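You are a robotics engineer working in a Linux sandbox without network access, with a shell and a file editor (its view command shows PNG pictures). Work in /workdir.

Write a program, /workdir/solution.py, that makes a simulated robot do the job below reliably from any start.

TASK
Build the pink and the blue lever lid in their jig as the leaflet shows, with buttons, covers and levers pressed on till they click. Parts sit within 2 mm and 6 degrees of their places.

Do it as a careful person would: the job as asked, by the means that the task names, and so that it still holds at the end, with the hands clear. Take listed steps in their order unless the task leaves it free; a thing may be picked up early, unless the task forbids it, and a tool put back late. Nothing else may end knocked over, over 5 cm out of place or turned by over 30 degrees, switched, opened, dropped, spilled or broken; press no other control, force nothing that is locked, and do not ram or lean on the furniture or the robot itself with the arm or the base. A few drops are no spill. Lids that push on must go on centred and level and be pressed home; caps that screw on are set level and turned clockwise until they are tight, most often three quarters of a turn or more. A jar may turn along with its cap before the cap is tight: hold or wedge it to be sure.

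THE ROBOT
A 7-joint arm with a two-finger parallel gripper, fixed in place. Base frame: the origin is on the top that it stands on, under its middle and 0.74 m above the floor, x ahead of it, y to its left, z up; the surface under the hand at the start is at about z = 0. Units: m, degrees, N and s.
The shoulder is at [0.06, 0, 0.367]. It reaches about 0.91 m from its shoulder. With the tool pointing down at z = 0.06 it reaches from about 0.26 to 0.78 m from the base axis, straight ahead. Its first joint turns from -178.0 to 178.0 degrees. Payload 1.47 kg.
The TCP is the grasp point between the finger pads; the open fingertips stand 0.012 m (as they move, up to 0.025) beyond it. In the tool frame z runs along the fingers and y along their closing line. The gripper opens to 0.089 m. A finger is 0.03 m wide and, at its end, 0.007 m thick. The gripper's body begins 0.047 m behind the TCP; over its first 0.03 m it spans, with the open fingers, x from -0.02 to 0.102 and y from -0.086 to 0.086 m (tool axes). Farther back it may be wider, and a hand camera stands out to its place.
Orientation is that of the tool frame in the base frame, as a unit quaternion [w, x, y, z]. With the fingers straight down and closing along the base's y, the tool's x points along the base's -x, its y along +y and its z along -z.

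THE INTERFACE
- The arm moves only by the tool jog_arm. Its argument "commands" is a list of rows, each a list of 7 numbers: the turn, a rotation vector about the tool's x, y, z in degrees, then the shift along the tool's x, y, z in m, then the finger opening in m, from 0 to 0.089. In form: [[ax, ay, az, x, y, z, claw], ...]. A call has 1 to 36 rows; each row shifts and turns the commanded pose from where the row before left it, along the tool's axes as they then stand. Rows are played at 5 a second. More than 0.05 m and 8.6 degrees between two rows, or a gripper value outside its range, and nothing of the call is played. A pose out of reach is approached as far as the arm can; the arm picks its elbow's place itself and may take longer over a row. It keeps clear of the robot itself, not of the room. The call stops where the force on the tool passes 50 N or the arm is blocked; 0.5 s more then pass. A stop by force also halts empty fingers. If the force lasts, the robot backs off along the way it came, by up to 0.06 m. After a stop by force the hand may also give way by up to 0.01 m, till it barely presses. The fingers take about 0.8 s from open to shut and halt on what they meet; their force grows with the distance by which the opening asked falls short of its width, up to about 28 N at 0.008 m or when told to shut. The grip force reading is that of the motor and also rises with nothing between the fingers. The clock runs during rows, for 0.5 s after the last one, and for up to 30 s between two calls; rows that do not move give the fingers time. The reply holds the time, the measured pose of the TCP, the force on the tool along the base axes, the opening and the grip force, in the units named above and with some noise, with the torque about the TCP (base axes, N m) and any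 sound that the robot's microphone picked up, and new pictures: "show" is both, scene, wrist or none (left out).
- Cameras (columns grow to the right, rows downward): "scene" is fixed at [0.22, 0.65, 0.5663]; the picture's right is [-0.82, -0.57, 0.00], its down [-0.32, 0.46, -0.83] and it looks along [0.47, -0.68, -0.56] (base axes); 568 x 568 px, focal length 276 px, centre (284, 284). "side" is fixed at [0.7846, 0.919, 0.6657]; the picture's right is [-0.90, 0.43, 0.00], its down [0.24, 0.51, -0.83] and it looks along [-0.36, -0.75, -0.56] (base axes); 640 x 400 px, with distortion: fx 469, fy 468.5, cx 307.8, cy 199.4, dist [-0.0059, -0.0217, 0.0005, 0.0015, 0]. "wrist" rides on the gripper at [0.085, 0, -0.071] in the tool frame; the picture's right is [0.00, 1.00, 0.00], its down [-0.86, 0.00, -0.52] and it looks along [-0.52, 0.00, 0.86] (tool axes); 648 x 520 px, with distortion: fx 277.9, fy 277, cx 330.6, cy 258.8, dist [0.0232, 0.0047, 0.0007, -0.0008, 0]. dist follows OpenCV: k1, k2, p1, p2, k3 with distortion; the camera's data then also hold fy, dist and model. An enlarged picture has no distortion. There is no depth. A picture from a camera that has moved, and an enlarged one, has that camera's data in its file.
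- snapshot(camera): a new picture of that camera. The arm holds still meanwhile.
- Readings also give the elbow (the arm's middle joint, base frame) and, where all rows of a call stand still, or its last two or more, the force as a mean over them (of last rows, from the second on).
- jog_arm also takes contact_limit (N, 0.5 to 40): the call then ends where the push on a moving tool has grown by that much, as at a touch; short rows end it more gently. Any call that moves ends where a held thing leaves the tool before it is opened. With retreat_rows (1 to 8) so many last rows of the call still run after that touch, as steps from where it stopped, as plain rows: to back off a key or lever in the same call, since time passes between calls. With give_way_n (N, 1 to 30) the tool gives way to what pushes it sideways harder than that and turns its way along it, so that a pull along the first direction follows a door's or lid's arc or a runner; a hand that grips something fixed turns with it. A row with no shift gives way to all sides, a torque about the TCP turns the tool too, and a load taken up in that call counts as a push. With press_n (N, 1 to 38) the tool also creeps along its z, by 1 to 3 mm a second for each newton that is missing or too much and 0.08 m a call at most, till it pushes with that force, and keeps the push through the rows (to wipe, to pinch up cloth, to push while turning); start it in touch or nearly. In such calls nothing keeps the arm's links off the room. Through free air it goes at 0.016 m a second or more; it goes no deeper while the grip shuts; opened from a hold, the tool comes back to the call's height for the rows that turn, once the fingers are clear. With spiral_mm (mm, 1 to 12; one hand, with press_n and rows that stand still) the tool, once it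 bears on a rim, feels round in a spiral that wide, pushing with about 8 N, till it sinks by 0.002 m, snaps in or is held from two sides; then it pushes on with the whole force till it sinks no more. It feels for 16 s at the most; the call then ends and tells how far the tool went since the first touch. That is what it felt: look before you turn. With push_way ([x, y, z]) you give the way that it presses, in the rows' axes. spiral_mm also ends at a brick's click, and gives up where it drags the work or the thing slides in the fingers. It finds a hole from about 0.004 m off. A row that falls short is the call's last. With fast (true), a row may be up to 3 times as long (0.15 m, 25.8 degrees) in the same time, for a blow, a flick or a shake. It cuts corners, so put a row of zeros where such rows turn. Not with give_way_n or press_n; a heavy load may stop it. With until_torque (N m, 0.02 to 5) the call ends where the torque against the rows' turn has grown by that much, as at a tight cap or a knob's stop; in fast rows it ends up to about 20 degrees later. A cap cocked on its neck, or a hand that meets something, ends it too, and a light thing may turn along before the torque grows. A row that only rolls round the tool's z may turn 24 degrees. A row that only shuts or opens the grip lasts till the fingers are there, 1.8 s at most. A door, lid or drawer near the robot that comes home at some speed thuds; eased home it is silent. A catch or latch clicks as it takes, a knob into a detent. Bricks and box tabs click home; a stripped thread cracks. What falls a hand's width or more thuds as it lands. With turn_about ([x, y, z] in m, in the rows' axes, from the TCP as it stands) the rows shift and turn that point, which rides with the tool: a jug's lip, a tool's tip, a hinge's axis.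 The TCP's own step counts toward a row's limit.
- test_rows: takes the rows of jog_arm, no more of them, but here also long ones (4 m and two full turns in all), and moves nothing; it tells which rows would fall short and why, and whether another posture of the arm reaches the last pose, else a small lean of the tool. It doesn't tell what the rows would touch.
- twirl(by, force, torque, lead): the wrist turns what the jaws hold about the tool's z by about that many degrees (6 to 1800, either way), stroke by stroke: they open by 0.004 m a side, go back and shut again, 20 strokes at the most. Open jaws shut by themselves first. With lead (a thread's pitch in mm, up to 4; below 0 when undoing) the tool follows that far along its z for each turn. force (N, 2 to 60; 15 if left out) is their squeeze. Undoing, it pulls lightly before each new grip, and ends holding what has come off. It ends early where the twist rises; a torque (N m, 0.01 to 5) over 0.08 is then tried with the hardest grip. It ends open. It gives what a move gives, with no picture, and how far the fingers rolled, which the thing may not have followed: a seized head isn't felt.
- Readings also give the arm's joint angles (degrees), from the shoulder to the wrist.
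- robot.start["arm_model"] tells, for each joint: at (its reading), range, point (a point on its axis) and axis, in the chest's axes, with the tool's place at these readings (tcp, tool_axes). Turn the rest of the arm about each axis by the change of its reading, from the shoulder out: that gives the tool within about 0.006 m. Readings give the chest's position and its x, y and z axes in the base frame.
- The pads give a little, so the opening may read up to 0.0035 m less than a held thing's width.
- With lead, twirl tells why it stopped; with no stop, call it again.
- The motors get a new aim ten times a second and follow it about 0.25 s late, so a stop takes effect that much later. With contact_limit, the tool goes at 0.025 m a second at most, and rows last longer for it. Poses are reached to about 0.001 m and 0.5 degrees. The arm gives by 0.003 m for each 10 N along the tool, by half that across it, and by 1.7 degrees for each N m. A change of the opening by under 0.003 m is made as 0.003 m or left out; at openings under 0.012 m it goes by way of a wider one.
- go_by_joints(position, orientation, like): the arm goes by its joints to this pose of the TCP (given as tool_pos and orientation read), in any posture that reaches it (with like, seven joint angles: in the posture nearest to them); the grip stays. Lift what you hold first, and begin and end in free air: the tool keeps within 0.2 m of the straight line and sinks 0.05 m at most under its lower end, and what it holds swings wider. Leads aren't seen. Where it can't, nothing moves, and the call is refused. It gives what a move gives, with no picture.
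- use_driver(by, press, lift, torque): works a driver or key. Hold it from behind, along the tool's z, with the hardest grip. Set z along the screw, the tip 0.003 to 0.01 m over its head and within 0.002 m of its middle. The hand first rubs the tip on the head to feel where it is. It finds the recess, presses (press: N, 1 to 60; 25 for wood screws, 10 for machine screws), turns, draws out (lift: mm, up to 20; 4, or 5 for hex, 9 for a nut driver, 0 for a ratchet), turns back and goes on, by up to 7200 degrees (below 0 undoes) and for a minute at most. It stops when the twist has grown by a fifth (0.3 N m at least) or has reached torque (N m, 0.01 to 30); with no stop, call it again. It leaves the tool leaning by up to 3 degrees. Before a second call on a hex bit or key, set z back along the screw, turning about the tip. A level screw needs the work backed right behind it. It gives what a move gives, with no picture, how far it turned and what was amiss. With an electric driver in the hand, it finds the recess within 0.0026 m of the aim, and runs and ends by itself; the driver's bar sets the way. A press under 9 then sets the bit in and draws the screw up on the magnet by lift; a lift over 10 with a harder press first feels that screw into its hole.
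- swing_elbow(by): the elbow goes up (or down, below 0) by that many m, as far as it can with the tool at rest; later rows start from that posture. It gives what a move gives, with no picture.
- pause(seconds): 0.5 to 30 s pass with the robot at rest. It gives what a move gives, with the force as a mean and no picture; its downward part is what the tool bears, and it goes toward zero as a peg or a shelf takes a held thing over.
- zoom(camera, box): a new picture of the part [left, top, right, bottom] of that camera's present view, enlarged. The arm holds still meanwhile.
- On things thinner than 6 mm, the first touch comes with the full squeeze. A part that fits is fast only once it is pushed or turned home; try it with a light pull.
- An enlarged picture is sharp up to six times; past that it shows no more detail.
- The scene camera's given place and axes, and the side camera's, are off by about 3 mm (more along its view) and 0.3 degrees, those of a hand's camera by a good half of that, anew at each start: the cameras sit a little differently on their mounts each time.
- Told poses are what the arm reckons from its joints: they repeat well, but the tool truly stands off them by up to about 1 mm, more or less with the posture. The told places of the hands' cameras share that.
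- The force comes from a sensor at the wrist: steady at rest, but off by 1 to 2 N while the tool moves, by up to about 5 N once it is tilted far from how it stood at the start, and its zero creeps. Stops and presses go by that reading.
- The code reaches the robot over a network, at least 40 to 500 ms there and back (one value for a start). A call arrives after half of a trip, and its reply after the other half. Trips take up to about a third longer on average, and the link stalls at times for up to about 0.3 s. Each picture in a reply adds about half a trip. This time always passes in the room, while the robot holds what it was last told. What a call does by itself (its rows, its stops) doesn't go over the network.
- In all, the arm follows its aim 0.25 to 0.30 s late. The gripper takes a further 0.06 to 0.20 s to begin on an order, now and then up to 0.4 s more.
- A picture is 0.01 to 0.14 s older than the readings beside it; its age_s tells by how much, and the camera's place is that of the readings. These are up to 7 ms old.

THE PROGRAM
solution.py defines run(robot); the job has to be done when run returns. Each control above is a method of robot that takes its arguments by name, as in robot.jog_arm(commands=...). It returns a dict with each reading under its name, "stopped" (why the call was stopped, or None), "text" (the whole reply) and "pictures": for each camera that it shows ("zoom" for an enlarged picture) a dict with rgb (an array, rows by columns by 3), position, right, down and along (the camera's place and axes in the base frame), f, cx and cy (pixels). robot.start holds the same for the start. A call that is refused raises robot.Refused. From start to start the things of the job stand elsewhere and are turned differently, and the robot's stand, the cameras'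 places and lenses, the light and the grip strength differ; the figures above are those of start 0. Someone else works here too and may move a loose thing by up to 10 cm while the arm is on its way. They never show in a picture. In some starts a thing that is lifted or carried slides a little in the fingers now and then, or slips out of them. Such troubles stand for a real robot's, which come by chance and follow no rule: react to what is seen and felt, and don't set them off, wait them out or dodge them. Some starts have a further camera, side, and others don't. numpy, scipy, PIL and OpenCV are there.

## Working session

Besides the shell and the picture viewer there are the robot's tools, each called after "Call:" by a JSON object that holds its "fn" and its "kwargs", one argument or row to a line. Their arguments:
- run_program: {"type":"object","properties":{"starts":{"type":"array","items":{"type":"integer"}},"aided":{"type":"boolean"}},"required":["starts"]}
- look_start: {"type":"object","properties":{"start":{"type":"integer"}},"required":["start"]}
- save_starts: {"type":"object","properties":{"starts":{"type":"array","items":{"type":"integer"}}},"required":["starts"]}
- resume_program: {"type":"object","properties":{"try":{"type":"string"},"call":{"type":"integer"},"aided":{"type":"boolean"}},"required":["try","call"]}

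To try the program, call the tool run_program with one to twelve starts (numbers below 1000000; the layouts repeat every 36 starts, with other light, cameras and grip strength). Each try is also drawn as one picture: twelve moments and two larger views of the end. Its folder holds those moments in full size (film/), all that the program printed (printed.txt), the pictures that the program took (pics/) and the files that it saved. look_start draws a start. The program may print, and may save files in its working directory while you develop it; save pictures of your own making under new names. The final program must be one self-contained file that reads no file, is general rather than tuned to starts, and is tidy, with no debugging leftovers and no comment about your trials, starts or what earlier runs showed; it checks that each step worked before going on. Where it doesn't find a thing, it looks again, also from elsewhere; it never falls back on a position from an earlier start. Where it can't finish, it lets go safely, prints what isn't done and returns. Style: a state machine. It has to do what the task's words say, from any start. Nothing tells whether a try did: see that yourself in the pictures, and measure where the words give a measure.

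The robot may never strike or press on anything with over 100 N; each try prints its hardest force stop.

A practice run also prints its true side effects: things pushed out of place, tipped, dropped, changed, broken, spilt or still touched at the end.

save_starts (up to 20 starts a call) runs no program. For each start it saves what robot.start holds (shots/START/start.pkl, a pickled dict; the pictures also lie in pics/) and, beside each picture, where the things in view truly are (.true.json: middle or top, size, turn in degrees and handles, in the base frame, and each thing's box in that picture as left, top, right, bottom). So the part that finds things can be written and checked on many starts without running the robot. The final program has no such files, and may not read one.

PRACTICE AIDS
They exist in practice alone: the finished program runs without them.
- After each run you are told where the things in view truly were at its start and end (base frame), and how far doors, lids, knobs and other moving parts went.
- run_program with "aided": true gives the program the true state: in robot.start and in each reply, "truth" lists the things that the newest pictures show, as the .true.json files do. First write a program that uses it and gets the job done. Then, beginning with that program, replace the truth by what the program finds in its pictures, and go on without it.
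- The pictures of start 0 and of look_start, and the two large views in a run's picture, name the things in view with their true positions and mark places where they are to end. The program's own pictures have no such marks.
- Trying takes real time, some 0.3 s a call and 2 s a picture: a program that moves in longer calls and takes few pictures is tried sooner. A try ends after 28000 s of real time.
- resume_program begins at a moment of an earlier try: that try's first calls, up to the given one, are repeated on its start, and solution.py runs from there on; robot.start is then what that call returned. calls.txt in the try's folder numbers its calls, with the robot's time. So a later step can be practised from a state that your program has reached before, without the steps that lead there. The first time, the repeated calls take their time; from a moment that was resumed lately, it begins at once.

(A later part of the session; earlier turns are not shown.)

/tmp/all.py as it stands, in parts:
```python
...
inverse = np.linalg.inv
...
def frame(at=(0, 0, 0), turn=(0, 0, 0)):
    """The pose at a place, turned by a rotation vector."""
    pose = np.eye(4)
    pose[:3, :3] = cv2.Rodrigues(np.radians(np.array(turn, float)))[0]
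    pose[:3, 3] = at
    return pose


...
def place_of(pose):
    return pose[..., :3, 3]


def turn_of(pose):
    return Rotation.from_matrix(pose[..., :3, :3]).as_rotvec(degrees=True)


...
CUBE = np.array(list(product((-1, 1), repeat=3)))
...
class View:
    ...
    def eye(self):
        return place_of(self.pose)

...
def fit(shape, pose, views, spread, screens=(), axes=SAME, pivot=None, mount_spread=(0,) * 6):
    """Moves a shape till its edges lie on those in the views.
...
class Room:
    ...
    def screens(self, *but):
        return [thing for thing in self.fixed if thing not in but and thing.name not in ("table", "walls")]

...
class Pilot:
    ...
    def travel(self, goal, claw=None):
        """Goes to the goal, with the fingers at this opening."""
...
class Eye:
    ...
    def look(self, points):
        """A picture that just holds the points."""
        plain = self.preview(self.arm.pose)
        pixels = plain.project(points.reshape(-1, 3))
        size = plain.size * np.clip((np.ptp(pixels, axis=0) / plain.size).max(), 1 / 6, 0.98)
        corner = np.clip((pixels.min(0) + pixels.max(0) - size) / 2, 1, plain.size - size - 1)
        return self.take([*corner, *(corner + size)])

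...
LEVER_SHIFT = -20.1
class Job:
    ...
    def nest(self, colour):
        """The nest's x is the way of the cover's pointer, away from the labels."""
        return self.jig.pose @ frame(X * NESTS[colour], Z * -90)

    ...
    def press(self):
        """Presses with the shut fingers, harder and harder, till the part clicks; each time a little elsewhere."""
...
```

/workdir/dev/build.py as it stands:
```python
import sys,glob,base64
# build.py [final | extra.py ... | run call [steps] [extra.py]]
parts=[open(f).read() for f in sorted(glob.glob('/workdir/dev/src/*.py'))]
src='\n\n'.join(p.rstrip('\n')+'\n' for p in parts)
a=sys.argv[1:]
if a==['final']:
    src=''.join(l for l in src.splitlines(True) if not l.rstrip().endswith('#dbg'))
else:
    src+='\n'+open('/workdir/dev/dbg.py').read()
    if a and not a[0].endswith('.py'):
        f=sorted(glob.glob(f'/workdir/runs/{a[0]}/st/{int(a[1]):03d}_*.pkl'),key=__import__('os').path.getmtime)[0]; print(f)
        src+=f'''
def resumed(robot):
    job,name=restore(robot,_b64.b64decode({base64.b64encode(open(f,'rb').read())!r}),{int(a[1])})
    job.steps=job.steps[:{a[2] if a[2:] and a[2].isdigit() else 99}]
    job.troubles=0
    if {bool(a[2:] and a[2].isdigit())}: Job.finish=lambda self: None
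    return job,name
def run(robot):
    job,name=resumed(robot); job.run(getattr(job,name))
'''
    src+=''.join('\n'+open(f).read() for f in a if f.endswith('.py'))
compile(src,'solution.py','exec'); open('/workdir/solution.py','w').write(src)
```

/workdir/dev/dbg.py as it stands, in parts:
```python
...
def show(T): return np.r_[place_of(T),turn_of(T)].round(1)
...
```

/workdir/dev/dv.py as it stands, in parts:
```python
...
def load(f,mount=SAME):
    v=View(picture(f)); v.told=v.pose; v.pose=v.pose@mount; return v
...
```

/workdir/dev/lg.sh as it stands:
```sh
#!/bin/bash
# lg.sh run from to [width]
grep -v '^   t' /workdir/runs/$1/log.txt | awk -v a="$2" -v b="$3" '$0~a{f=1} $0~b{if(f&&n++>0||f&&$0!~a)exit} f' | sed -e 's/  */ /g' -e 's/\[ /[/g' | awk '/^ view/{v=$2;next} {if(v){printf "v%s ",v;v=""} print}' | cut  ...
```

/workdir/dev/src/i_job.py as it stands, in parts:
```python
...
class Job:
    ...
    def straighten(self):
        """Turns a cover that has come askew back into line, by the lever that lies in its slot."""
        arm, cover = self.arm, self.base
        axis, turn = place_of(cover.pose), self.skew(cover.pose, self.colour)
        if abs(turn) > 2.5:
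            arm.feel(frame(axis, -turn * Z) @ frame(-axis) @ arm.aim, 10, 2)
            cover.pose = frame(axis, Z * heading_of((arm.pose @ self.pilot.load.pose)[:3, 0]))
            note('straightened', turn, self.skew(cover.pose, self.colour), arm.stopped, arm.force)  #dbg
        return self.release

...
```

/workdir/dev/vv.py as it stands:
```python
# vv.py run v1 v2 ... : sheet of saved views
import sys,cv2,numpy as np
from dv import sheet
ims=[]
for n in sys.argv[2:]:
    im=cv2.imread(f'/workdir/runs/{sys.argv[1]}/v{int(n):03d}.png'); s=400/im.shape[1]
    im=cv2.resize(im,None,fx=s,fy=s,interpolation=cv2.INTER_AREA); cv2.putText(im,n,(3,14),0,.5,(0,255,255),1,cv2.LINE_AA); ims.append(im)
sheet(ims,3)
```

Call:
{"fn": "run_program", "kwargs": {
  "starts": [95,105,106,107,108,109,110,111,112,113,114,115]
}}

```text
start 95: the program ran to its end; ended at 1036 s after 633 calls; force stops 0; side effects: none; picture: runs/064_start95/film.png
truly, at the start (base frame, m): lid valve middle [0.505, 0.128, 0.023], turned 26.0 degrees; valve seal middle [0.416, 0.317, 0.006], turned 9.0 degrees; lid stopper middle [0.414, 0.197, 0.012], turned -63.0 degrees; valve spring middle [0.594, 0.085, 0.008], turned -151.0 degrees; lid valve middle [0.3, -0.065, 0.023], turned -110.0 degrees; valve seal middle [0.286, -0.156, 0.006], turned -88.0 degrees; lid stopper middle [0.385, -0.038, 0.012], turned -59.0 degrees; valve spring middle [0.243, -0.099, 0.008], turned 173.0 degrees; valve button middle [0.632, 0.227, 0.006], turned -70.0 degrees; lid cover middle [0.449, 0.018, 0.014], turned -132.0 degrees; lid lever middle [0.361, 0.025, 0.005], turned -127.0 degrees; valve button middle [0.21, -0.375, 0.006], turned 122.0 degrees; lid cover middle [0.184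, -0.196, 0.014], turned 69.0 degrees; lid lever middle [0.169, -0.11, 0.005], turned -121.0 degrees; leaflet middle [0.492, -0.172, 0.133], turned -136.0 degrees
truly, at the end (base frame, m): lid valve middle [0.226, -0.007, 0.035], turned -4.0 degrees; valve seal middle [0.226, -0.007, 0.022], turned -44.0 degrees; lid stopper middle [0.305, 0.071, 0.032], turned -77.0 degrees; valve spring middle [0.226, -0.007, 0.041], turned 165.0 degrees; lid valve middle [0.305, 0.071, 0.035], turned -69.0 degrees; valve seal middle [0.305, 0.07, 0.022], turned -32.0 degrees; lid stopper middle [0.225, -0.007, 0.032], turned -70.0 degrees; valve spring middle [0.305, 0.071, 0.041], turned -150.0 degrees; valve button middle [0.226, -0.007, 0.056], turned -136.0 degrees; lid cover middle [0.306, 0.07, 0.052], turned -45.0 degrees; lid lever middle [0.291, 0.085, 0.063], turned -45.0 degrees; valve button middle [0.305, 0.071, 0.056], turned -153.0 degrees; lid cover middle [0.227, -0.008, 0.052], turned -46.0 degrees; lid lever middle [0.212, 0.007, 0.063], turned -46.0 degrees; leaflet middle [0.492, -0.172, 0.133], turned -136.0 degrees
lever of the blue lid: it did not click
lever of the blue lid: it did not click
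lever of the blue lid: it did not click
Both lids are built.

start 105: the program ran to its end; ended at 631 s after 430 calls; force stops 0; side effects: none; picture: runs/064_start105/film.png
truly, at the start (base frame, m): lid valve middle [0.567, -0.32, 0.023], turned -162.0 degrees; valve seal middle [0.422, -0.364, 0.006], turned -100.0 degrees; lid stopper middle [0.493, -0.367, 0.012], turned 148.0 degrees; valve spring middle [0.552, -0.383, 0.008], turned 70.0 degrees; lid valve middle [0.339, -0.363, 0.023], turned -157.0 degrees; valve seal middle [0.095, -0.244, 0.006], turned -34.0 degrees; lid stopper middle [0.189, -0.242, 0.012], turned 118.0 degrees; valve spring middle [0.265, -0.362, 0.008], turned 81.0 degrees; valve button middle [0.611, -0.401, 0.006], turned 165.0 degrees; lid cover middle [0.651, -0.172, 0.014], turned 115.0 degrees; lid lever middle [0.427, -0.45, 0.005], turned 168.0 degrees; valve button middle [0.042, -0.31, 0.006], turned -142.0 degrees; lid cover middle [0.15, -0.413, 0.014], turned -165.0 degrees; lid lever middle [0.059, -0.513, 0.005], turned -135.0 degrees
truly, at the end (base frame, m): lid valve middle [0.306, -0.264, 0.035], turned 179.0 degrees; valve seal middle [0.415, -0.264, 0.022], turned -90.0 degrees; lid stopper middle [0.415, -0.264, 0.032], turned 148.0 degrees; valve spring middle [0.305, -0.264, 0.041], turned 38.0 degrees; lid valve middle [0.415, -0.264, 0.035], turned -137.0 degrees; valve seal middle [0.305, -0.264, 0.022], turned -12.0 degrees; lid stopper middle [0.305, -0.264, 0.032], turned 125.0 degrees; valve spring middle [0.415, -0.264, 0.041], turned 89.0 degrees; valve button middle [0.415, -0.264, 0.056], turned 163.0 degrees; lid cover middle [0.415, -0.266, 0.052], turned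 -91.0 degrees; lid lever middle [0.415, -0.245, 0.063], turned -91.0 degrees; valve button middle [0.306, -0.264, 0.056], turned -97.0 degrees; lid cover middle [0.305, -0.266, 0.052], turned -91.0 degrees; lid lever middle [0.306, -0.245, 0.063], turned -91.0 degrees; leaflet middle [0.36, -0.579, 0.133], turned 180.0 degrees
Both lids are built.

start 106: the program ran to its end; ended at 786 s after 506 calls; force stops 0; side effects: none; picture: runs/064_start106/film.png
truly, at the start (base frame, m): lid valve middle [0.813, 0.278, 0.023], turned 153.0 degrees; valve seal middle [0.56, 0.009, 0.006], turned -55.0 degrees; lid stopper middle [0.669, 0.209, 0.012], turned -52.0 degrees; valve spring middle [0.624, 0.05, 0.008], turned 100.0 degrees; lid valve middle [0.394, -0.081, 0.023], turned 83.0 degrees; valve seal middle [0.46, -0.055, 0.006], turned -148.0 degrees; lid stopper middle [0.644, 0.104, 0.012], turned 42.0 degrees; valve spring middle [0.428, -0.118, 0.008], turned 88.0 degrees; valve button middle [0.582, 0.125, 0.006], turned -126.0 degrees; lid cover middle [0.499, 0.247, 0.014], turned 34.0 degrees; lid lever middle [0.589, -0.017, 0.005], turned -90.0 degrees; valve button middle [0.484, -0.008, 0.006], turned 89.0 degrees; lid cover middle [0.38, -0.179, 0.014], turned -140.0 degrees; lid lever middle [0.237, -0.336, 0.005], turned -146.0 degrees; leaflet middle [0.628, -0.19, 0.133], turned -135.0 degrees
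truly, at the end (base frame, m): lid valve middle [0.367, -0.006, 0.035], turned -161.0 degrees; valve seal middle [0.367, -0.006, 0.022], turned -60.0 degrees; lid stopper middle [0.446, 0.071, 0.032], turned -63.0 degrees; valve spring middle [0.367, -0.006, 0.041], turned 95.0 degrees; lid valve middle [0.445, 0.071, 0.035], turned 110.0 degrees; valve seal middle [0.446, 0.071, 0.022], turned -135.0 degrees; lid stopper middle [0.367, -0.006, 0.032], turned 24.0 degrees; valve spring middle [0.446, 0.072, 0.041], turned 120.0 degrees; valve button middle [0.367, -0.006, 0.056], turned -141.0 degrees; lid cover middle [0.447, 0.07, 0.052], turned -45.0 degrees; lid lever middle [0.432, 0.085, 0.063], turned -45.0 degrees; valve button middle [0.445, 0.071, 0.056], turned 103.0 degrees; lid cover middle [0.368, -0.008, 0.052], turned -45.0 degrees; lid lever middle [0.353, 0.007, 0.063], turned -45.0 degrees; leaflet middle [0.628, -0.19, 0.133], turned -135.0 degrees
valve of the blue lid: a move ended early (stopped in row 15: the held thing left the tool; the commanded pose is now the measured one)
Both lids are built.

start 107: the program ran to its end; ended at 626 s after 465 calls; force stops 0; side effects: none; picture: runs/064_start107/film.png
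truly, at the start (base frame, m): lid valve middle [0.433, 0.476, 0.023], turned -139.0 degrees; valve seal middle [0.289, 0.649, 0.006], turned -37.0 degrees; lid stopper middle [0.143, 0.605, 0.012], turned 170.0 degrees; valve spring middle [0.306, 0.599, 0.008], turned 52.0 degrees; lid valve middle [0.43, 0.4, 0.023], turned 56.0 degrees; valve seal middle [0.27, 0.117, 0.006], turned -111.0 degrees; lid stopper middle [0.416, 0.308, 0.012], turned 48.0 degrees; valve spring middle [0.493, 0.017, 0.008], turned -82.0 degrees; valve button middle [0.351, 0.456, 0.006], turned -123.0 degrees; lid cover middle [0.403, 0.574, 0.014], turned 30.0 degrees; lid lever middle [0.392, 0.714, 0.005], turned 142.0 degrees; valve button middle [0.349, 0.214, 0.006], turned -35.0 degrees; lid cover middle [0.412, 0.137, 0.014], turned -91.0 degrees; lid lever middle [0.277, 0.211, 0.005], turned 73.0 degrees; leaflet middle [0.579, 0.36, 0.133], turned -90.0 degrees
truly, at the end (base frame, m): lid valve middle [0.264, 0.305, 0.035], turned -135.0 degrees; valve seal middle [0.264, 0.305, 0.022], turned -46.0 degrees; lid stopper middle [0.264, 0.415, 0.032], turned 148.0 degrees; valve spring middle [0.265, 0.415, 0.041], turned 46.0 degrees; lid valve middle [0.265, 0.415, 0.035], turned 73.0 degrees; valve seal middle [0.265, 0.415, 0.022], turned -85.0 degrees; lid stopper middle [0.264, 0.304, 0.032], turned 68.0 degrees; valve spring middle [0.264, 0.305, 0.041], turned -42.0 degrees; valve button middle [0.265, 0.415, 0.056], turned -114.0 degrees; lid cover middle [0.266, 0.415, 0.052], turned 0.0 degrees; lid lever middle [0.245, 0.415, 0.063], turned 0.0 degrees; valve button middle [0.264, 0.305, 0.056], turned -15.0 degrees; lid cover middle [0.266, 0.304, 0.052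], turned 0.0 degrees; lid lever middle [0.245, 0.304, 0.063], turned 0.0 degrees; leaflet middle [0.579, 0.36, 0.133], turned -90.0 degrees
Both lids are built.

start 108: the program ran to its end; ended at 759 s after 481 calls; force stops 0; side effects: none; picture: runs/064_start108/film.png
truly, at the start (base frame, m): lid valve middle [0.65, 0.378, 0.023], turned -139.0 degrees; valve seal middle [0.38, 0.101, 0.006], turned 64.0 degrees; lid stopper middle [0.519, 0.257, 0.012], turned 29.0 degrees; valve spring middle [0.729, 0.387, 0.008], turned 50.0 degrees; lid valve middle [0.511, 0.139, 0.023], turned -179.0 degrees; valve seal middle [0.432, 0.152, 0.006], turned -2.0 degrees; lid stopper middle [0.333, -0.265, 0.012], turned -71.0 degrees; valve spring middle [0.289, 0.047, 0.008], turned -4.0 degrees; valve button middle [0.484, 0.306, 0.006], turned 60.0 degrees; lid cover middle [0.762, 0.223, 0.014], turned -172.0 degrees; lid lever middle [0.555, 0.38, 0.005], turned -49.0 degrees; valve button middle [0.439, 0.02, 0.006], turned -149.0 degrees; lid cover middle [0.323, -0.031, 0.014], turned 142.0 degrees; lid lever middle [0.466, 0.062, 0.005], turned -44.0 degrees; leaflet middle [0.593, -0.013, 0.133], turned -135.0 degrees
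truly, at the end (base frame, m): lid valve middle [0.332, 0.17, 0.035], turned -145.0 degrees; valve seal middle [0.41, 0.248, 0.022], turned 77.0 degrees; lid stopper middle [0.409, 0.248, 0.032], turned 33.0 degrees; valve spring middle [0.331, 0.17, 0.041], turned 15.0 degrees; lid valve middle [0.41, 0.248, 0.035], turned -164.0 degrees; valve seal middle [0.332, 0.171, 0.022], turned 13.0 degrees; lid stopper middle [0.331, 0.17, 0.032], turned 1.0 degrees; valve spring middle [0.41, 0.248, 0.041], turned 21.0 degrees; valve button middle [0.41, 0.248, 0.056], turned 56.0 degrees; lid cover middle [0.411, 0.246, 0.052], turned -45.0 degrees; lid lever middle [0.396, 0.261, 0.063], turned -45.0 degrees; valve button middle [0.332, 0.17, 0.056], turned -125.0 degrees; lid cover middle [0.333, 0.169, 0.052], turned -46.0 degrees; lid lever middle [0.318, 0.184, 0.063], turned -46.0 degrees; leaflet middle [0.593, -0.013, 0.133], turned -135.0 degrees
seal of the pink lid: the fingers did not close on it
seal of the pink lid: it is no longer where it was
Both lids are built.

start 109: the program ran to its end; ended at 778 s after 486 calls; force stops 0; side effects: none; picture: runs/064_start109/film.png
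truly, at the start (base frame, m): lid valve middle [0.403, 0.577, 0.023], turned 159.0 degrees; valve seal middle [0.423, 0.427, 0.006], turned 51.0 degrees; lid stopper middle [0.341, 0.461, 0.012], turned -25.0 degrees; valve spring middle [0.442, 0.711, 0.008], turned -91.0 degrees; lid valve middle [0.339, 0.203, 0.023], turned 123.0 degrees; valve seal middle [0.347, 0.013, 0.006], turned -146.0 degrees; lid stopper middle [0.43, 0.247, 0.012], turned 110.0 degrees; valve spring middle [0.412, 0.328, 0.008], turned -145.0 degrees; valve button middle [0.32, 0.601, 0.006], turned -166.0 degrees; lid cover middle [0.141, 0.633, 0.014], turned 80.0 degrees; lid lever middle [0.238, 0.539, 0.005], turned 115.0 degrees; valve button middle [0.556, -0.01, 0.006], turned 137.0 degrees; lid cover middle [0.254, 0.075, 0.014], turned 21.0 degrees; lid lever middle [0.444, 0.035, 0.008], turned -83.0 degrees
truly, at the end (base frame, m): lid valve middle [0.264, 0.305, 0.035], turned 158.0 degrees; valve seal middle [0.264, 0.414, 0.022], turned 65.0 degrees; lid stopper middle [0.264, 0.415, 0.032], turned -17.0 degrees; valve spring middle [0.264, 0.305, 0.041], turned -20.0 degrees; lid valve middle [0.264, 0.415, 0.035], turned 156.0 degrees; valve seal middle [0.264, 0.305, 0.022], turned -96.0 degrees; lid stopper middle [0.264, 0.305, 0.032], turned 130.0 degrees; valve spring middle [0.265, 0.415, 0.041], turned -145.0 degrees; valve button middle [0.264, 0.415, 0.056], turned -165.0 degrees; lid cover middle [0.266, 0.415, 0.052], turned 0.0 degrees; lid lever middle [0.245, 0.415, 0.063], turned 0.0 degrees; valve button middle [0.264, 0.305, 0.056], turned -165.0 degrees; lid cover middle [0.266, 0.305, 0.052], turned 0.0 degrees; lid lever middle [0.245, 0.305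, 0.063], turned 0.0 degrees; leaflet middle [0.578, 0.398, 0.133], turned -90.0 degrees
Both lids are built.

start 110: the program ran to its end; ended at 660 s after 477 calls; force stops 0; side effects: none; picture: runs/064_start110/film.png
truly, at the start (base frame, m): lid valve middle [0.69, 0.204, 0.023], turned 62.0 degrees; valve seal middle [0.377, 0.192, 0.006], turned -124.0 degrees; lid stopper middle [0.597, 0.29, 0.012], turned -170.0 degrees; valve spring middle [0.567, -0.03, 0.008], turned -35.0 degrees; lid valve middle [0.441, -0.087, 0.023], turned 110.0 degrees; valve seal middle [0.506, -0.038, 0.006], turned -163.0 degrees; lid stopper middle [0.388, -0.184, 0.012], turned 161.0 degrees; valve spring middle [0.363, -0.115, 0.008], turned 15.0 degrees; valve button middle [0.609, 0.073, 0.006], turned -57.0 degrees; lid cover middle [0.756, 0.005, 0.014], turned -109.0 degrees; lid lever middle [0.472, 0.129, 0.005], turned 69.0 degrees; valve button middle [0.295, -0.383, 0.006], turned -139.0 degrees; lid cover middle [0.306, -0.267, 0.014], turned 143.0 degrees; lid lever middle [0.261, -0.318, 0.018], turned -45.0 degrees; leaflet middle [0.593, -0.225, 0.133], turned -135.0 degrees
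truly, at the end (base frame, m): lid valve middle [0.332, -0.042, 0.035], turned 37.0 degrees; valve seal middle [0.332, -0.042, 0.022], turned 6.0 degrees; lid stopper middle [0.41, 0.036, 0.032], turned 164.0 degrees; valve spring middle [0.332, -0.042, 0.041], turned -47.0 degrees; lid valve middle [0.41, 0.035, 0.035], turned 126.0 degrees; valve seal middle [0.41, 0.035, 0.022], turned -154.0 degrees; lid stopper middle [0.332, -0.042, 0.032], turned -174.0 degrees; valve spring middle [0.41, 0.036, 0.041], turned 37.0 degrees; valve button middle [0.41, 0.035, 0.056], turned -64.0 degrees; lid cover middle [0.411, 0.034, 0.052], turned -45.0 degrees; lid lever middle [0.396, 0.05, 0.063], turned -45.0 degrees; valve button middle [0.332, -0.042, 0.056], turned -94.0 degrees; lid cover middle [0.334, -0.043, 0.052], turned -45.0 degrees; lid lever middle [0.318, -0.028, 0.063], turned -45.0 degrees; leaflet middle [0.593, -0.225, 0.133], turned -135.0 degrees
seal of the blue lid: a move ended early (the held thing left the tool; the commanded pose is now the measured one)
cover of the pink lid: a move ended early (the held thing left the tool; the commanded pose is now the measured one)
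Both lids are built.

start 111: the program ran to its end; ended at 680 s after 468 calls; force stops 0; side effects: none; picture: runs/064_start111/film.png
truly, at the start (base frame, m): lid valve middle [0.654, 0.371, 0.023], turned -8.0 degrees; valve seal middle [0.522, 0.195, 0.006], turned 137.0 degrees; lid stopper middle [0.564, 0.04, 0.012], turned 2.0 degrees; valve spring middle [0.622, 0.14, 0.008], turned -156.0 degrees; lid valve middle [0.509, -0.031, 0.023], turned 104.0 degrees; valve seal middle [0.438, -0.169, 0.006], turned 13.0 degrees; lid stopper middle [0.374, -0.123, 0.012], turned -46.0 degrees; valve spring middle [0.279, 0.043, 0.008], turned -74.0 degrees; valve button middle [0.845, 0.064, 0.006], turned 88.0 degrees; lid cover middle [0.558, 0.307, 0.014], turned -76.0 degrees; lid lever middle [0.734, 0.212, 0.005], turned -3.0 degrees; valve button middle [0.341, -0.414, 0.006], turned -177.0 degrees; lid cover middle [0.381, -0.253, 0.014], turned -109.0 degrees; lid lever middle [0.343, -0.347, 0.005], turned 150.0 degrees; leaflet middle [0.679, -0.141, 0.133], turned -136.0 degrees
truly, at the end (base frame, m): lid valve middle [0.368, -0.006, 0.035], turned -42.0 degrees; valve seal middle [0.445, 0.071, 0.022], turned 121.0 degrees; lid stopper middle [0.445, 0.071, 0.032], turned 6.0 degrees; valve spring middle [0.367, -0.006, 0.041], turned -167.0 degrees; lid valve middle [0.445, 0.071, 0.035], turned 116.0 degrees; valve seal middle [0.368, -0.006, 0.022], turned 39.0 degrees; lid stopper middle [0.367, -0.007, 0.032], turned -30.0 degrees; valve spring middle [0.445, 0.071, 0.041], turned -72.0 degrees; valve button middle [0.445, 0.071, 0.056], turned 48.0 degrees; lid cover middle [0.446, 0.069, 0.052], turned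 -46.0 degrees; lid lever middle [0.431, 0.085, 0.063], turned -46.0 degrees; valve button middle [0.368, -0.006, 0.056], turned -117.0 degrees; lid cover middle [0.369, -0.008, 0.052], turned -45.0 degrees; lid lever middle [0.353, 0.007, 0.063], turned -44.0 degrees; leaflet middle [0.679, -0.141, 0.133], turned -136.0 degrees
cover of the pink lid: a move ended early (the held thing left the tool; the commanded pose is now the measured one)
Both lids are built.

start 112: the program ran to its end; ended at 822 s after 469 calls; force stops 0; side effects: none; picture: runs/064_start112/film.png
truly, at the start (base frame, m): lid valve middle [0.367, -0.339, 0.023], turned -120.0 degrees; valve seal middle [0.444, -0.061, 0.006], turned 158.0 degrees; lid stopper middle [0.474, -0.331, 0.012], turned -103.0 degrees; valve spring middle [0.478, -0.259, 0.008], turned -40.0 degrees; lid valve middle [0.104, -0.164, 0.023], turned 121.0 degrees; valve seal middle [0.267, -0.304, 0.006], turned -123.0 degrees; lid stopper middle [0.193, -0.324, 0.012], turned -170.0 degrees; valve spring middle [0.124, -0.225, 0.008], turned 92.0 degrees; valve button middle [0.751, -0.306, 0.006], turned -37.0 degrees; lid cover middle [0.59, -0.201, 0.014], turned -44.0 degrees; lid lever middle [0.265, -0.368, 0.005], turned 75.0 degrees; valve button middle [0.08, -0.288, 0.006], turned -13.0 degrees; lid cover middle [0.097, -0.352, 0.014], turned -175.0 degrees; lid lever middle [0.019, -0.393, 0.006], turned -110.0 degrees; leaflet middle [0.31, -0.529, 0.133], turned 180.0 degrees
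truly, at the end (base frame, m): lid valve middle [0.365, -0.214, 0.035], turned -109.0 degrees; valve seal middle [0.256, -0.214, 0.022], turned 117.0 degrees; lid stopper middle [0.365, -0.214, 0.032], turned -105.0 degrees; valve spring middle [0.365, -0.215, 0.041], turned -46.0 degrees; lid valve middle [0.255, -0.215, 0.035], turned 151.0 degrees; valve seal middle [0.365, -0.214, 0.022], turned -102.0 degrees; lid stopper middle [0.255, -0.214, 0.032], turned -150.0 degrees; valve spring middle [0.255, -0.214, 0.041], turned 123.0 degrees; valve button middle [0.255, -0.215, 0.056], turned -69.0 degrees; lid cover middle [0.365, -0.216, 0.052], turned -91.0 degrees; lid lever middle [0.365, -0.195, 0.063], turned -91.0 degrees; valve button middle [0.365, -0.214, 0.056], turned 42.0 degrees; lid cover middle [0.255, -0.216, 0.052], turned -92.0 degrees; lid lever middle [0.256, -0.195, 0.063], turned -91.0 degrees; leaflet middle [0.31, -0.529, 0.133], turned 180.0 degrees
Both lids are built.

start 113: the program ran to its end; ended at 899 s after 635 calls; force stops 0; side effects: none; picture: runs/064_start113/film.png
truly, at the start (base frame, m): lid valve middle [0.365, 0.22, 0.023], turned 42.0 degrees; valve seal middle [0.536, 0.145, 0.006], turned -20.0 degrees; lid stopper middle [0.398, -0.064, 0.012], turned 55.0 degrees; valve spring middle [0.452, -0.007, 0.008], turned 163.0 degrees; lid valve middle [0.173, -0.104, 0.023], turned -86.0 degrees; valve seal middle [0.336, -0.027, 0.006], turned 8.0 degrees; lid stopper middle [0.29, -0.141, 0.012], turned -13.0 degrees; valve spring middle [0.185, 0.079, 0.008], turned -149.0 degrees; valve button middle [0.493, 0.349, 0.006], turned -165.0 degrees; lid cover middle [0.607, 0.375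, 0.014], turned 110.0 degrees; lid lever middle [0.479, 0.379, 0.01], turned -58.0 degrees; lid cover middle [0.448, 0.092, 0.014], turned -17.0 degrees; lid lever middle [0.192, -0.321, 0.005], turned -147.0 degrees; leaflet middle [0.522, -0.155, 0.133], turned -135.0 degrees
truly, at the end (base frame, m): lid valve middle [0.34, 0.106, 0.035], turned 24.0 degrees; valve seal middle [0.261, 0.029, 0.022], turned 65.0 degrees; lid stopper middle [0.34, 0.106, 0.032], turned 90.0 degrees; valve spring middle [0.261, 0.028, 0.041], turned 170.0 degrees; lid valve middle [0.262, 0.029, 0.035], turned -49.0 degrees; valve seal middle [0.34, 0.106, 0.022], turned 32.0 degrees; lid stopper middle [0.261, 0.029, 0.032], turned 50.0 degrees; valve spring middle [0.34, 0.106, 0.041], turned -150.0 degrees; lid cover middle [0.341, 0.105, 0.052], turned -44.0 degrees; lid lever middle [0.326, 0.12, 0.063], turned -43.0 degrees; lid cover middle [0.262, 0.027, 0.052], turned -46.0 degrees; lid lever middle [0.247, 0.043, 0.063], turned -46.0 degrees; leaflet middle [0.522, -0.155, 0.133], turned -135.0 degrees
seal of the blue lid: the fingers did not close on it
seal of the blue lid: it is no longer where it was
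button of the blue lid: it is not where it seemed to be
button of the blue lid: it is nowhere to be seen
Both lids are built.

start 114: the program ran to its end; ended at 714 s after 437 calls; force stops 0; side effects: none; picture: runs/064_start114/film.png
truly, at the start (base frame, m): lid valve middle [0.579, 0.233, 0.023], turned -22.0 degrees; valve seal middle [0.436, 0.236, 0.006], turned -145.0 degrees; lid stopper middle [0.522, 0.026, 0.012], turned -147.0 degrees; valve spring middle [0.579, 0.159, 0.008], turned -153.0 degrees; lid valve middle [0.314, -0.232, 0.023], turned -59.0 degrees; valve seal middle [0.239, -0.059, 0.006], turned -128.0 degrees; lid stopper middle [0.377, -0.321, 0.012], turned -161.0 degrees; valve spring middle [0.356, -0.168, 0.008], turned -123.0 degrees; valve button middle [0.734, 0.11, 0.006], turned -35.0 degrees; lid cover middle [0.484, 0.35, 0.014], turned -76.0 degrees; lid lever middle [0.695, 0.256, 0.005], turned 108.0 degrees; valve button middle [0.38, -0.131, 0.006], turned 77.0 degrees; lid cover middle [0.43, -0.045, 0.014], turned 110.0 degrees; lid lever middle [0.272, -0.198, 0.006], turned -139.0 degrees; leaflet middle [0.604, -0.105, 0.133], turned -135.0 degrees
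truly, at the end (base frame, m): lid valve middle [0.41, 0.106, 0.035], turned -21.0 degrees; valve seal middle [0.41, 0.106, 0.022], turned -155.0 degrees; lid stopper middle [0.409, 0.106, 0.032], turned -133.0 degrees; lid valve middle [0.332, 0.029, 0.035], turned -17.0 degrees; valve seal middle [0.332, 0.029, 0.022], turned -105.0 degrees; lid stopper middle [0.332, 0.029, 0.032], turned -132.0 degrees; valve button middle [0.332, 0.029, 0.056], turned -38.0 degrees; lid cover middle [0.411, 0.105, 0.052], turned -46.0 degrees; lid lever middle [0.396, 0.12, 0.063], turned -46.0 degrees; valve button middle [0.41, 0.106, 0.056], turned 113.0 degrees; lid cover middle [0.333, 0.028, 0.052], turned -48.0 degrees; lid lever middle [0.319, 0.044, 0.063], turned -49.0 degrees; leaflet middle [0.604, -0.105, 0.133], turned -135.0 degrees
stopper of the blue lid: there is no free way to it
Both lids are built.

start 115: the program ran to its end; ended at 884 s after 510 calls; force stops 0; side effects: none; picture: runs/064_start115/film.png
truly, at the start (base frame, m): lid valve middle [0.373, 0.147, 0.023], turned 64.0 degrees; valve seal middle [0.583, 0.342, 0.006], turned 141.0 degrees; lid stopper middle [0.522, 0.074, 0.012], turned 179.0 degrees; valve spring middle [0.467, 0.3, 0.008], turned -32.0 degrees; lid valve middle [0.373, -0.132, 0.023], turned -71.0 degrees; valve seal middle [0.308, -0.433, 0.006], turned -81.0 degrees; lid stopper middle [0.428, -0.035, 0.012], turned 8.0 degrees; valve spring middle [0.324, -0.19, 0.008], turned 166.0 degrees; valve button middle [0.436, 0.106, 0.006], turned -81.0 degrees; lid cover middle [0.732, 0.007, 0.014], turned -169.0 degrees; lid lever middle [0.666, 0.171, 0.005], turned -121.0 degrees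; valve button middle [0.189, -0.051, 0.006], turned 112.0 degrees; lid cover middle [0.234, -0.171, 0.014], turned -46.0 degrees; lid lever middle [0.273, -0.328, 0.005], turned 79.0 degrees; leaflet middle [0.522, -0.225, 0.133], turned -135.0 degrees
truly, at the end (base frame, m): lid valve middle [0.339, 0.036, 0.035], turned 29.0 degrees; valve seal middle [0.263, -0.043, 0.022], turned 48.0 degrees; lid stopper middle [0.339, 0.036, 0.032], turned 171.0 degrees; valve spring middle [0.262, -0.042, 0.041], turned -37.0 degrees; lid valve middle [0.262, -0.042, 0.035], turned 53.0 degrees; valve seal middle [0.339, 0.036, 0.022], turned -54.0 degrees; lid stopper middle [0.262, -0.042, 0.032], turned 2.0 degrees; valve spring middle [0.339, 0.036, 0.041], turned -149.0 degrees; valve button middle [0.262, -0.042, 0.056], turned -56.0 degrees; lid cover middle [0.34, 0.034, 0.052], turned -45.0 degrees; lid lever middle [0.325, 0.05, 0.063], turned -45.0 degrees; valve button middle [0.339, 0.036, 0.056], turned 161.0 degrees; lid cover middle [0.264, -0.044, 0.052], turned -45.0 degrees; lid lever middle [0.248, -0.029, 0.063], turned -44.0 degrees; leaflet middle [0.522, -0.225, 0.133], turned -135.0 degrees
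valve of the pink lid: the fingers did not close on it
valve of the pink lid: it is no longer where it was
seal of the pink lid: there is no free way to it
button of the pink lid: the fingers met something on their way down
Both lids are built.
```

```bash
cd /workdir/dev; ./lg.sh 064_start95 'STATE line_up lever blue' 'ZZZ' 150 | tail -32; echo; ./lg.sh 064_start114 'STATE line_up cover blue' 'ZZZ' 150 | grep -E "held|base|hook|insert |seated|pressed|straight|last" | grep -v STATE
```

```text
STATE line_up lever blue 1014 s call 553
v83 held [0.2 -0. -0.2] [0.4 -0.8 0.4] 0.63
base cover [0.4 -0.8 0. ] [0. 0. 0.2] 0.40
STATE insert lever blue 1015 s call 555
hook at -0.5 [-0.9 0.3 0.5]
insert 0 height 60.7 off [-0.9 0.6 -0.5 0. 0. -0. ]
STATE straighten lever blue 1027 s call 563
STATE release lever blue 1027 s call 563
v84 seated [0.8 1. -0.6 0.1 -3.4 -0.6] 0.52 196
STATE press lever blue 1031 s call 567
pressed 0 force 35.1 [1.1 0.9 -1.2]
TROUBLE it did not click 
STATE recover lever blue 1060 s call 580
STATE press lever blue 1061 s call 581
pressed 0 force 39.5 [1.4 1. -1.4]
TROUBLE it did not click 
STATE recover lever blue 1093 s call 593
STATE press lever blue 1094 s call 594
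pressed 0 force 47.7 [1. 1.5 -1.1]
TROUBLE it did not click 
STATE recover lever blue 1130 s call 610
STATE press lever blue 1131 s call 611
pressed 1 force 43.4 [0.7 0.5 -0.5]
STATE next_step lever blue 1162 s call 625
STATE finish 1162 s call 625
v86 last pink cover [-0.1 0.6 38.5 0. 0. 0.4] 0.60
last pink lever [-19.5 1.1 61.2 0. 0. 0.8] 0.47
last blue cover [-0.9 -0.8 38.5 0. 0. 0.4] 0.54
last blue lever [-20.5 -0.6 61.2 0. 0. -1.3] 0.56

v57 held [-0.2 -0.2 -0.2] [-0.4 -0.4 -0.5] 0.40
base stopper [0.5 0.2 0. ] [0. 0. -0.] 0.46
insert 0 height 39.8 off [0.3 0. 1.3 0.1 -0. 0.2]
v58 seated [0.3 -0.2 0.4 0. 0.1 -1.8] 0.53 552
pressed 1 force 21.6 [-0.1 0.3 -0.8]
v61 held [-0.1 0.2 -0.1] [-0. 0.1 0.1] 0.49
base cover [-0.9 -0.7 0. ] [0. 0. -0.3] 0.52
hook at 1.0 [-1.1 0.3 2. ]
insert 0 height 62.9 off [-1.6 0.6 1.7 -0.2 0.1 -0. ]
v62 seated [-0.1 0.2 0.1 0.2 -1.8 0.6] 0.43 258
pressed 1 force 24.6 [0.8 0.5 -1.4]
v65 held [0.2 -0.1 0. ] [-0. 0.1 -0. ] 0.54
base cover [-0.2 -0.3 0. ] [0. 0. -0.5] 0.50
hook at 1.0 [-1.2 -0.2 2. ]
insert 0 height 62.3 off [-0.9 -0. 1.1 0.1 0.1 -0. ]
v66 seated [-0.2 0.2 -0.4 0. -1.7 -1.6] 0.56 256
pressed 1 force 12.7 [0.5 1.1 -1.1]
v68 last pink cover [-1. -0.1 38.5 0. 0. -0.7] 0.51
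last pink lever [-20.4 -0.1 61.2 0. 0. -1.5] 0.46
last blue cover [-0.8 0.4 38.5 0. 0. -2.3] 0.63
last blue lever [-20.5 1.6 61.2 0. 0. -3.7] 0.56
```

```bash
cd /workdir/dev; ./lg.sh 064_start113 'STATE choose button blue' 'STATE grasp button blue' 190 | head -60; for s in 114 115; do grep -B6 "TROUBLE there is no free way to it" ../runs/064_start$s/log.txt | sed 's/  */ /g' | cut -c1-170; done
```

```text
STATE choose button blue 508 s call 286
STATE inspect button blue 508 s call 286
v51  seen button red [493.1 349.6 0. 0. 0. 0. ] (60, 0.57, 0.32, 0.39) w0.1 (old); doubts [479. 380.]
 follow [493.1 349.6 0. 0. 0. 0. ] 0.39
TROUBLE it is not where it seemed to be 
STATE recover button blue 512 s call 290
STATE choose button blue 513 s call 291
v52  seen cover pink [608.3 373.8 -0. 0. 0. 108.9] (3564, 0.92, 1.0, 0.7) w1.8; rest black [613.1 179.8 0. 0. 0. 135. ] (1237, 0.82, 1.0, 0.35) w1.4; button red [493.5 350. 0. 0. 0. 0. ] (67
v53  seen cover pink [607.9 372.1 -0. 0. 0. 109.1] (3156, 0.95, 0.93, 0.68) w1.0 (old); lever pale [480.2 376.7 4.4 -8.1 -15.9 -58.5] (1047, 0.98, 1.0, 0.83) w1.5; doubts
v54  seen doubts
v55  seen lever pale [483.7 376.4 -4.1 -0.3 -4.1 -55.3] (749, 0.84, 1.0, 0.59) w1.2; doubts [493. 348.]
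v56  seen rest black [614.1 179.8 0. 0. 0. -45.4] (1470, 0.86, 1.0, 0.45) w1.6; doubts [476. 94.]
v57  seen rest black [189.8 -244.9 0. 0. 0. -45.1] (1387, 0.83, 1.0, 0.47) w1.5; lever pale [191.1 -320.9 0. -9. -0.3 -146.3] (1037, 0.98, 1.0, 0.76) w1.5; doubts
v58  seen doubts [189. -246.] [193. -322.]
v59  seen cover blue [446.7 92.1 -0. 0. 0. -17.3] (3333, 0.83, 1.0, 0.58) w1.9; doubts
v60  seen cover pink [607.2 373.8 -0. 0. 0. 109.2] (3233, 0.92, 1.0, 0.83) w1.7; lever pale [476.7 379.1 2.5 -7. -11.6 -59.2] (1215, 0.88, 1.0, 0.57) w1.9; rest black [612. 179.8 0. 0. 0. -4
v61  seen lever pale [476.4 378.2 2.8 -7.9 -11.5 -59.1] (1091, 0.92, 1.0, 0.57) w1.6; button red [491.8 349.2 0. 0. 0. 0. ] (64, 0.56, 0.31, 0.62) w0.1; doubts [606. 375.]
v62  seen doubts
v63  seen lever pale [193.6 -322.2 0.3 -4.5 -3. -146.5] (1308, 0.97, 1.0, 0.64) w1.9; rest black [188.7 -246.2 0. 0. 0. 134.6] (1374, 0.79, 1.0, 0.51) w1.6; doubts
v64  seen doubts [193. -322.]
REFUSED [-89.4 -50.9 0. 161.1 0. 69.7 -149.9]
v65  seen rest black [188.4 -245.9 0. 0. 0. -45. ] (1602, 0.89, 1.0, 0.37) w1.7; lever pale [191.6 -322.4 2.9 -8.4 -4.5 -147.7] (1197, 0.98, 1.0, 0.64) w1.6; doubts
v66  seen rest black [614.1 178.5 0. 0. 0. 134.6] (1678, 0.86, 1.0, 0.46) w1.8; doubts
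v67  seen doubts [491. 396.]
v68  seen lever pale [480.6 374.4 4.1 -7.9 -15.4 -58.3] (926, 0.92, 1.0, 0.72) w3.7; doubts [609. 369.]
v69  seen doubts [449. 91.]
v70  seen rest black [613.2 179.7 0. 0. 0. 134.7] (1435, 0.87, 1.0, 0.48) w1.6; doubts [450. 94.]
v71  seen rest black [613.5 180.3 0. 0. 0. -45.5] (1631, 0.92, 1.0, 0.39) w1.8; doubts [610. 367.]
v72  seen rest black [188.5 -246. 0. 0. 0. -45.2] (1575, 0.88, 1.0, 0.39) w1.7; doubts [194. -319.]
v73  seen doubts [193. -323.]
v74  seen lever pale [192.7 -322.3 0.2 -5.1 -4. -146.7] (1284, 0.97, 1.0, 0.66) w1.8; rest black [188. -246.3 0. 0. 0. -45.5] (1456, 0.84, 1.0, 0.45) w1.6; doubts
v75  seen rest black [190. -245. 0. 0. 0. 134.9] (1316, 0.82, 1.0, 0.46) w1.5; lever pale [190.8 -320.9 0.2 -8.8 -0.8 -146.5] (992, 0.97, 1.0, 0.69) w1.4; doubts
v76  seen cover pink [607.5 374. -0. 0. 0. 109.3] (3197, 0.92, 1.0, 0.63) w1.5; rest black [612.4 180. 0. 0. 0. -45.4] (1767, 0.89, 1.0, 0.39) w1.9; lever pale [476.3 381.2 4. -7.8 -12.2 -58
TROUBLE it is nowhere to be seen 
STATE recover button blue 655 s call 391
STATE choose button blue 656 s call 392
plan lever [480.6 374.4 4.1 -7.9 -15.4 -58.3] [43.3 566.3 29.8 -13.7 2.9 -101.9] open 31.8 cost 2.4 False
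STATE approach button blue 656 s call 392
v77  seen lever pale [479. 379. 6.4 -7.3 -12.7 -58.4] (942, 0.9, 1.0, 0.66) w3.7; button red [493.1 349. 0. 0. 0. 0. ] (62, 0.7, 0.39, 0.73) w0.2; doubts [578. 361.]
v78  stereo [479.2 378.4 8.6 -9.7 -12.6 -58.5] 0.55; [31. 54. 55. 19. 22. 20. 17. 20. 20. 37. 37. 36.]
plan lever [479.2 378.4 8.6 -9.7 -12.6 -58.5] [44.3 569.5 31.7 -13.6 3.3 -103.5] open 31.8 cost 1.6 False
 view 35
seated [ 0. 0.1 -0.2 -0. -0.1 0. ] 0.61 464
STATE next_step stopper pink 365 s call 156
STATE choose stopper blue 365 s call 156
plan stopper [ 376.8 -321.4 0. 0. 0. 0. ] [-45.4 451.3 34.4 -0. -0. 55.4] open 65 cost 0.3 True
STATE approach stopper blue 365 s call 156
TROUBLE there is no free way to it 
 view 27
seated [-0.5 -0.5 0.1 -0.4 -0.4 0. ] 0.65 243
STATE next_step valve blue 300 s call 122
STATE choose seal pink 300 s call 122
plan seal [ 308.2 -433.8 0. 0. 0. 0. ] [-60.2 499.8 29.4 -0. -0. 60.2] open 28 cost 1.4 True
STATE approach seal pink 301 s call 122
TROUBLE there is no free way to it 
```

```bash
cd /workdir/dev; sed -i 's/if abs(turn) > 2.5:/if abs(turn) > 1.5:/' src/i_job.py; ls x_*.py; cat dbg.py | head -70; f=$(ls ../shots/5000/pics/*scene.true.json | head -1); python3 -c "
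import json;d=json.load(open('$f'));print(str(d)[:700])"
```

```text
x_drag.py
x_drop.py
x_flip.py
x_seal.py
x_toss.py
x_touch.py
import pickle as _pk, time as _tm
_N=[0]; _T0=_tm.time(); np.set_printoptions(precision=1,suppress=True,linewidth=220)
def show(T): return np.r_[place_of(T),turn_of(T)].round(1)
def note(*a):
    with open('log.txt','a') as f: print(*a,file=f)
def trace(arm,r):
    note('   t%.1f'%r.get('time',0),polar(arm.pose).round(1),'J',arm.joints.round(0),'F',arm.force.round(1),'g%.1f'%arm.gap,r.get('heard',''),r['stopped'] or '', 'REACH' if 'reach' in r['text'] else '')
def keep(view,arm):
    _N[0]+=1; note('   view',_N[0])
    cv2.imwrite('v%03d.png'%_N[0],view.rgb[...,::-1])
    _pk.dump(dict(f=view.focal,cx=view.centre[0]+.5,cy=view.centre[1]+.5,pose=view.pose,hand=arm.pose,gap=arm.gap),open('v%03d.pkl'%_N[0],'wb'))
import io as _io, base64 as _b64, zlib as _zl, os as _os
class Counted:
    def __init__(s,robot,n=0): s.robot,s.n,s.start,s.Refused=robot,n,robot.start,robot.Refused
    def __getattr__(s,name):
        def call(**k):
            s.n+=1; return getattr(s.robot,name)(**k)
        return call
class _P(_pk.Pickler):
    def persistent_id(s,o):
        if isinstance(o,Counted): return ('robot',)
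        if isinstance(o,tuple) and o and o[0] is Trouble: return ('none',)
        if isinstance(o,(Shape,Kind)) or isinstance(o,type) and o.__name__ in globals() and o.__module__==Job.__module__:
            for k,v in globals().items():
                if v is o: return ('g',k)
            if isinstance(o,Kind): return ('kind',o.name)
        if isinstance(o,Stage): return ('stage',o.part)
        if isinstance(o,Grip): return ('grip',*[(k,i) for k in GRIPS for i,g in enumerate(GRIPS[k]) if g is o][0])
        if isinstance(o,list) and o and isinstance(o[0],Outlook): return ('none',)
        if isinstance(o,np.ndarray) and o.size>1e5: return ('none',)
def snap(job,state):
    _os.makedirs('st',exist_ok=True)
    b=_io.BytesIO(); _P(b).dump((job,state.__name__,_N[0]))
    open('st/%03d_%s.pkl'%(job.robot.n,state.__name__),'wb').write(_zl.compress(b.getvalue()))
def restore(robot,blob,n):
    robot=Counted(robot,n)
    class U(_pk.Unpickler):
        def persistent_load(s,p):
            return {'robot':lambda:robot,'g':lambda:globals()[p[1]],'kind':lambda:KINDS[p[1]],'none':lambda:None,
                    'stage':lambda:[t for t in STAGES if t.part==p[1]][0],'grip':lambda:GRIPS[p[1]][p[2]]}[p[0]]()
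    job,name,_N[0]=U(_io.BytesIO(_zl.decompress(blob))).load()
    job.__dict__.setdefault('presses',0)
    if job.scout: job.scout.outlooks=list(job.scout.find_outlooks()); job.scout.safe_spots=job.scout.spots[MID_BENCH.distance(moved(inverse(job.scout.leaflet.pose),job.scout.spots))<0]
    return job,name
def run(robot):
    job=Job(Counted(robot)); job.run(job.find_bench)
{'time_s': 0.0, 'things': [{'name': 'lid valve', 'centre': [0.54, 0.195, 0.023], 'size': [0.035, 0.035, 0.046], 'yaw': -44.0, 'tilt': 0, 'foot_top_z': [0.0, 0.046], 'box': [248, 332, 263, 351]}, {'name': 'valve seal', 'centre': [0.516, 0.348, 0.006], 'size': [0.034, 0.034, 0.011], 'yaw': -11.0, 'tilt': 0, 'foot_top_z': [0.0, 0.011], 'box': [206, 391, 223, 408]}, {'name': 'lid stopper', 'centre': [0.625, 0.507, 0.012], 'size': [0.051, 0.051, 0.024], 'yaw': -84.0, 'tilt': 0, 'foot_top_z': [0.0, 0.024], 'box': [91, 411, 126, 444]}, {'name': 'valve spring', 'centre': [0.584, 0.247, 0.008], 'size': [0.013, 0.012, 0.016], 'yaw': 135.0, 'tilt': 0, 'foot_top_z': [0.0, 0.017]}, {'name': 'lid valve', 
```

```bash
cd /workdir/dev; cat > x_press.py <<'EOF'
def measure(job,home):
    job.pilot.travel(home,25)
    cover=job.built[job.colour]['cover']; lever=job.part
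    view=job.eye.look(np.vstack([lever.corners,cover.corners])+4*CUBE[:,None])
    c=fit(cover.shape,cover.pose,[view],(1,1,0,0,0,2),job.room.screens(cover))
    l=fit(lever.shape,lever.pose,[view],(1,1,.5,.5,4,2),job.room.screens(lever),axes=lever.pose)
    print('cover',show(inverse(job.nest(job.colour))@c.pose),'lever',(place_of(inverse(c.pose@frame((LEVER_SHIFT,0,22.7)))@l.pose)).round(2),turn_of(inverse(c.pose)@l.pose),round(l.support,2))
def run(robot):
    job,name=resumed(robot); home=job.arm.aim
    measure(job,home)
    for k in range(4):
        try: job.press(); print('clicked'); measure(job,home); break
        except Trouble as t: print(t)
        measure(job,home)
EOF
python3 build.py 064_start95 567 x_press.py
```

```text
/workdir/runs/064_start95/st/567_press.pkl
```

Call:
{"fn": "resume_program", "kwargs": {
  "try": "064_start95",
  "call": 567
}}

```text
start 95: the program ran to its end; ended at 1068 s after 75 calls; force stops 0; side effects: none; picture: runs/065_start95/film.png
truly, at the start (base frame, m): lid valve middle [0.505, 0.128, 0.023], turned 26.0 degrees; valve seal middle [0.416, 0.317, 0.006], turned 9.0 degrees; lid stopper middle [0.414, 0.197, 0.012], turned -63.0 degrees; valve spring middle [0.594, 0.085, 0.008], turned -151.0 degrees; lid valve middle [0.3, -0.065, 0.023], turned -110.0 degrees; valve seal middle [0.286, -0.156, 0.006], turned -88.0 degrees; lid stopper middle [0.385, -0.038, 0.012], turned -59.0 degrees; valve spring middle [0.243, -0.099, 0.008], turned 173.0 degrees; valve button middle [0.632, 0.227, 0.006], turned -70.0 degrees; lid cover middle [0.449, 0.018, 0.014], turned -132.0 degrees; lid lever middle [0.361, 0.025, 0.005], turned -127.0 degrees; valve button middle [0.21, -0.375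, 0.006], turned 122.0 degrees; lid cover middle [0.184, -0.196, 0.014], turned 69.0 degrees; lid lever middle [0.169, -0.11, 0.005], turned -121.0 degrees; leaflet middle [0.492, -0.172, 0.133], turned -136.0 degrees
truly, at the end (base frame, m): lid valve middle [0.226, -0.007, 0.035], turned -4.0 degrees; valve seal middle [0.226, -0.007, 0.022], turned -44.0 degrees; lid stopper middle [0.305, 0.071, 0.032], turned -77.0 degrees; valve spring middle [0.226, -0.007, 0.041], turned 166.0 degrees; lid valve middle [0.305, 0.071, 0.035], turned -69.0 degrees; valve seal middle [0.305, 0.07, 0.022], turned -32.0 degrees; lid stopper middle [0.226, -0.007, 0.032], turned -69.0 degrees; valve spring middle [0.305, 0.071, 0.041], turned -150.0 degrees; valve button middle [0.226, -0.007, 0.056], turned -136.0 degrees; lid cover middle [0.306, 0.07, 0.052], turned -45.0 degrees; lid lever middle [0.291, 0.085, 0.063], turned -45.0 degrees; valve button middle [0.305, 0.071, 0.056], turned -153.0 degrees; lid cover middle [0.227, -0.008, 0.052], turned -46.0 degrees; lid lever middle [0.212, 0.007, 0.063], turned -45.0 degrees; leaflet middle [0.492, -0.172, 0.133], turned -136.0 degrees
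cover [ 0.1  1.  38.5  0.   0.  -2.2] lever [ 2.5  0.  -0.5] [ 0.1 -3.4  0.7] 0.51
it did not click
cover [-0.2  1.1 38.5  0.   0.  -1.6] lever [ 2.8 -0.8  0.2] [-0.  -6.6  1.5] 0.62
it did not click
cover [-0.6  0.4 38.5  0.   0.  -1.2] lever [ 3.8 -0.6  0.4] [-0.1 -5.6  1. ] 0.56
it did not click
cover [-0.5  0.  38.5  0.   0.  -1.9] lever [3.  0.3 0.4] [ 0.1 -6.6  1.2] 0.5
clicked
cover [-0.6  0.5 38.5  0.   0.  -0.7] lever [ 0.8  0.  -0. ] [0.  1.3 0. ] 0.68
```

```bash
cd /workdir/dev; python3 vv.py 065_start95 85 86 87 88 89; grep -E "pressed" ../runs/065_start95/log.txt
```

```text
pressed 0 force 35.8 [ 1.   0.9 -1.1]
pressed 0 force 42.8 [ 0.8  0.6 -1. ]
pressed 0 force 47.2 [ 0.4  1.1 -0.7]
pressed 1 force 19.8 [ 0.7  0.8 -1. ]
```

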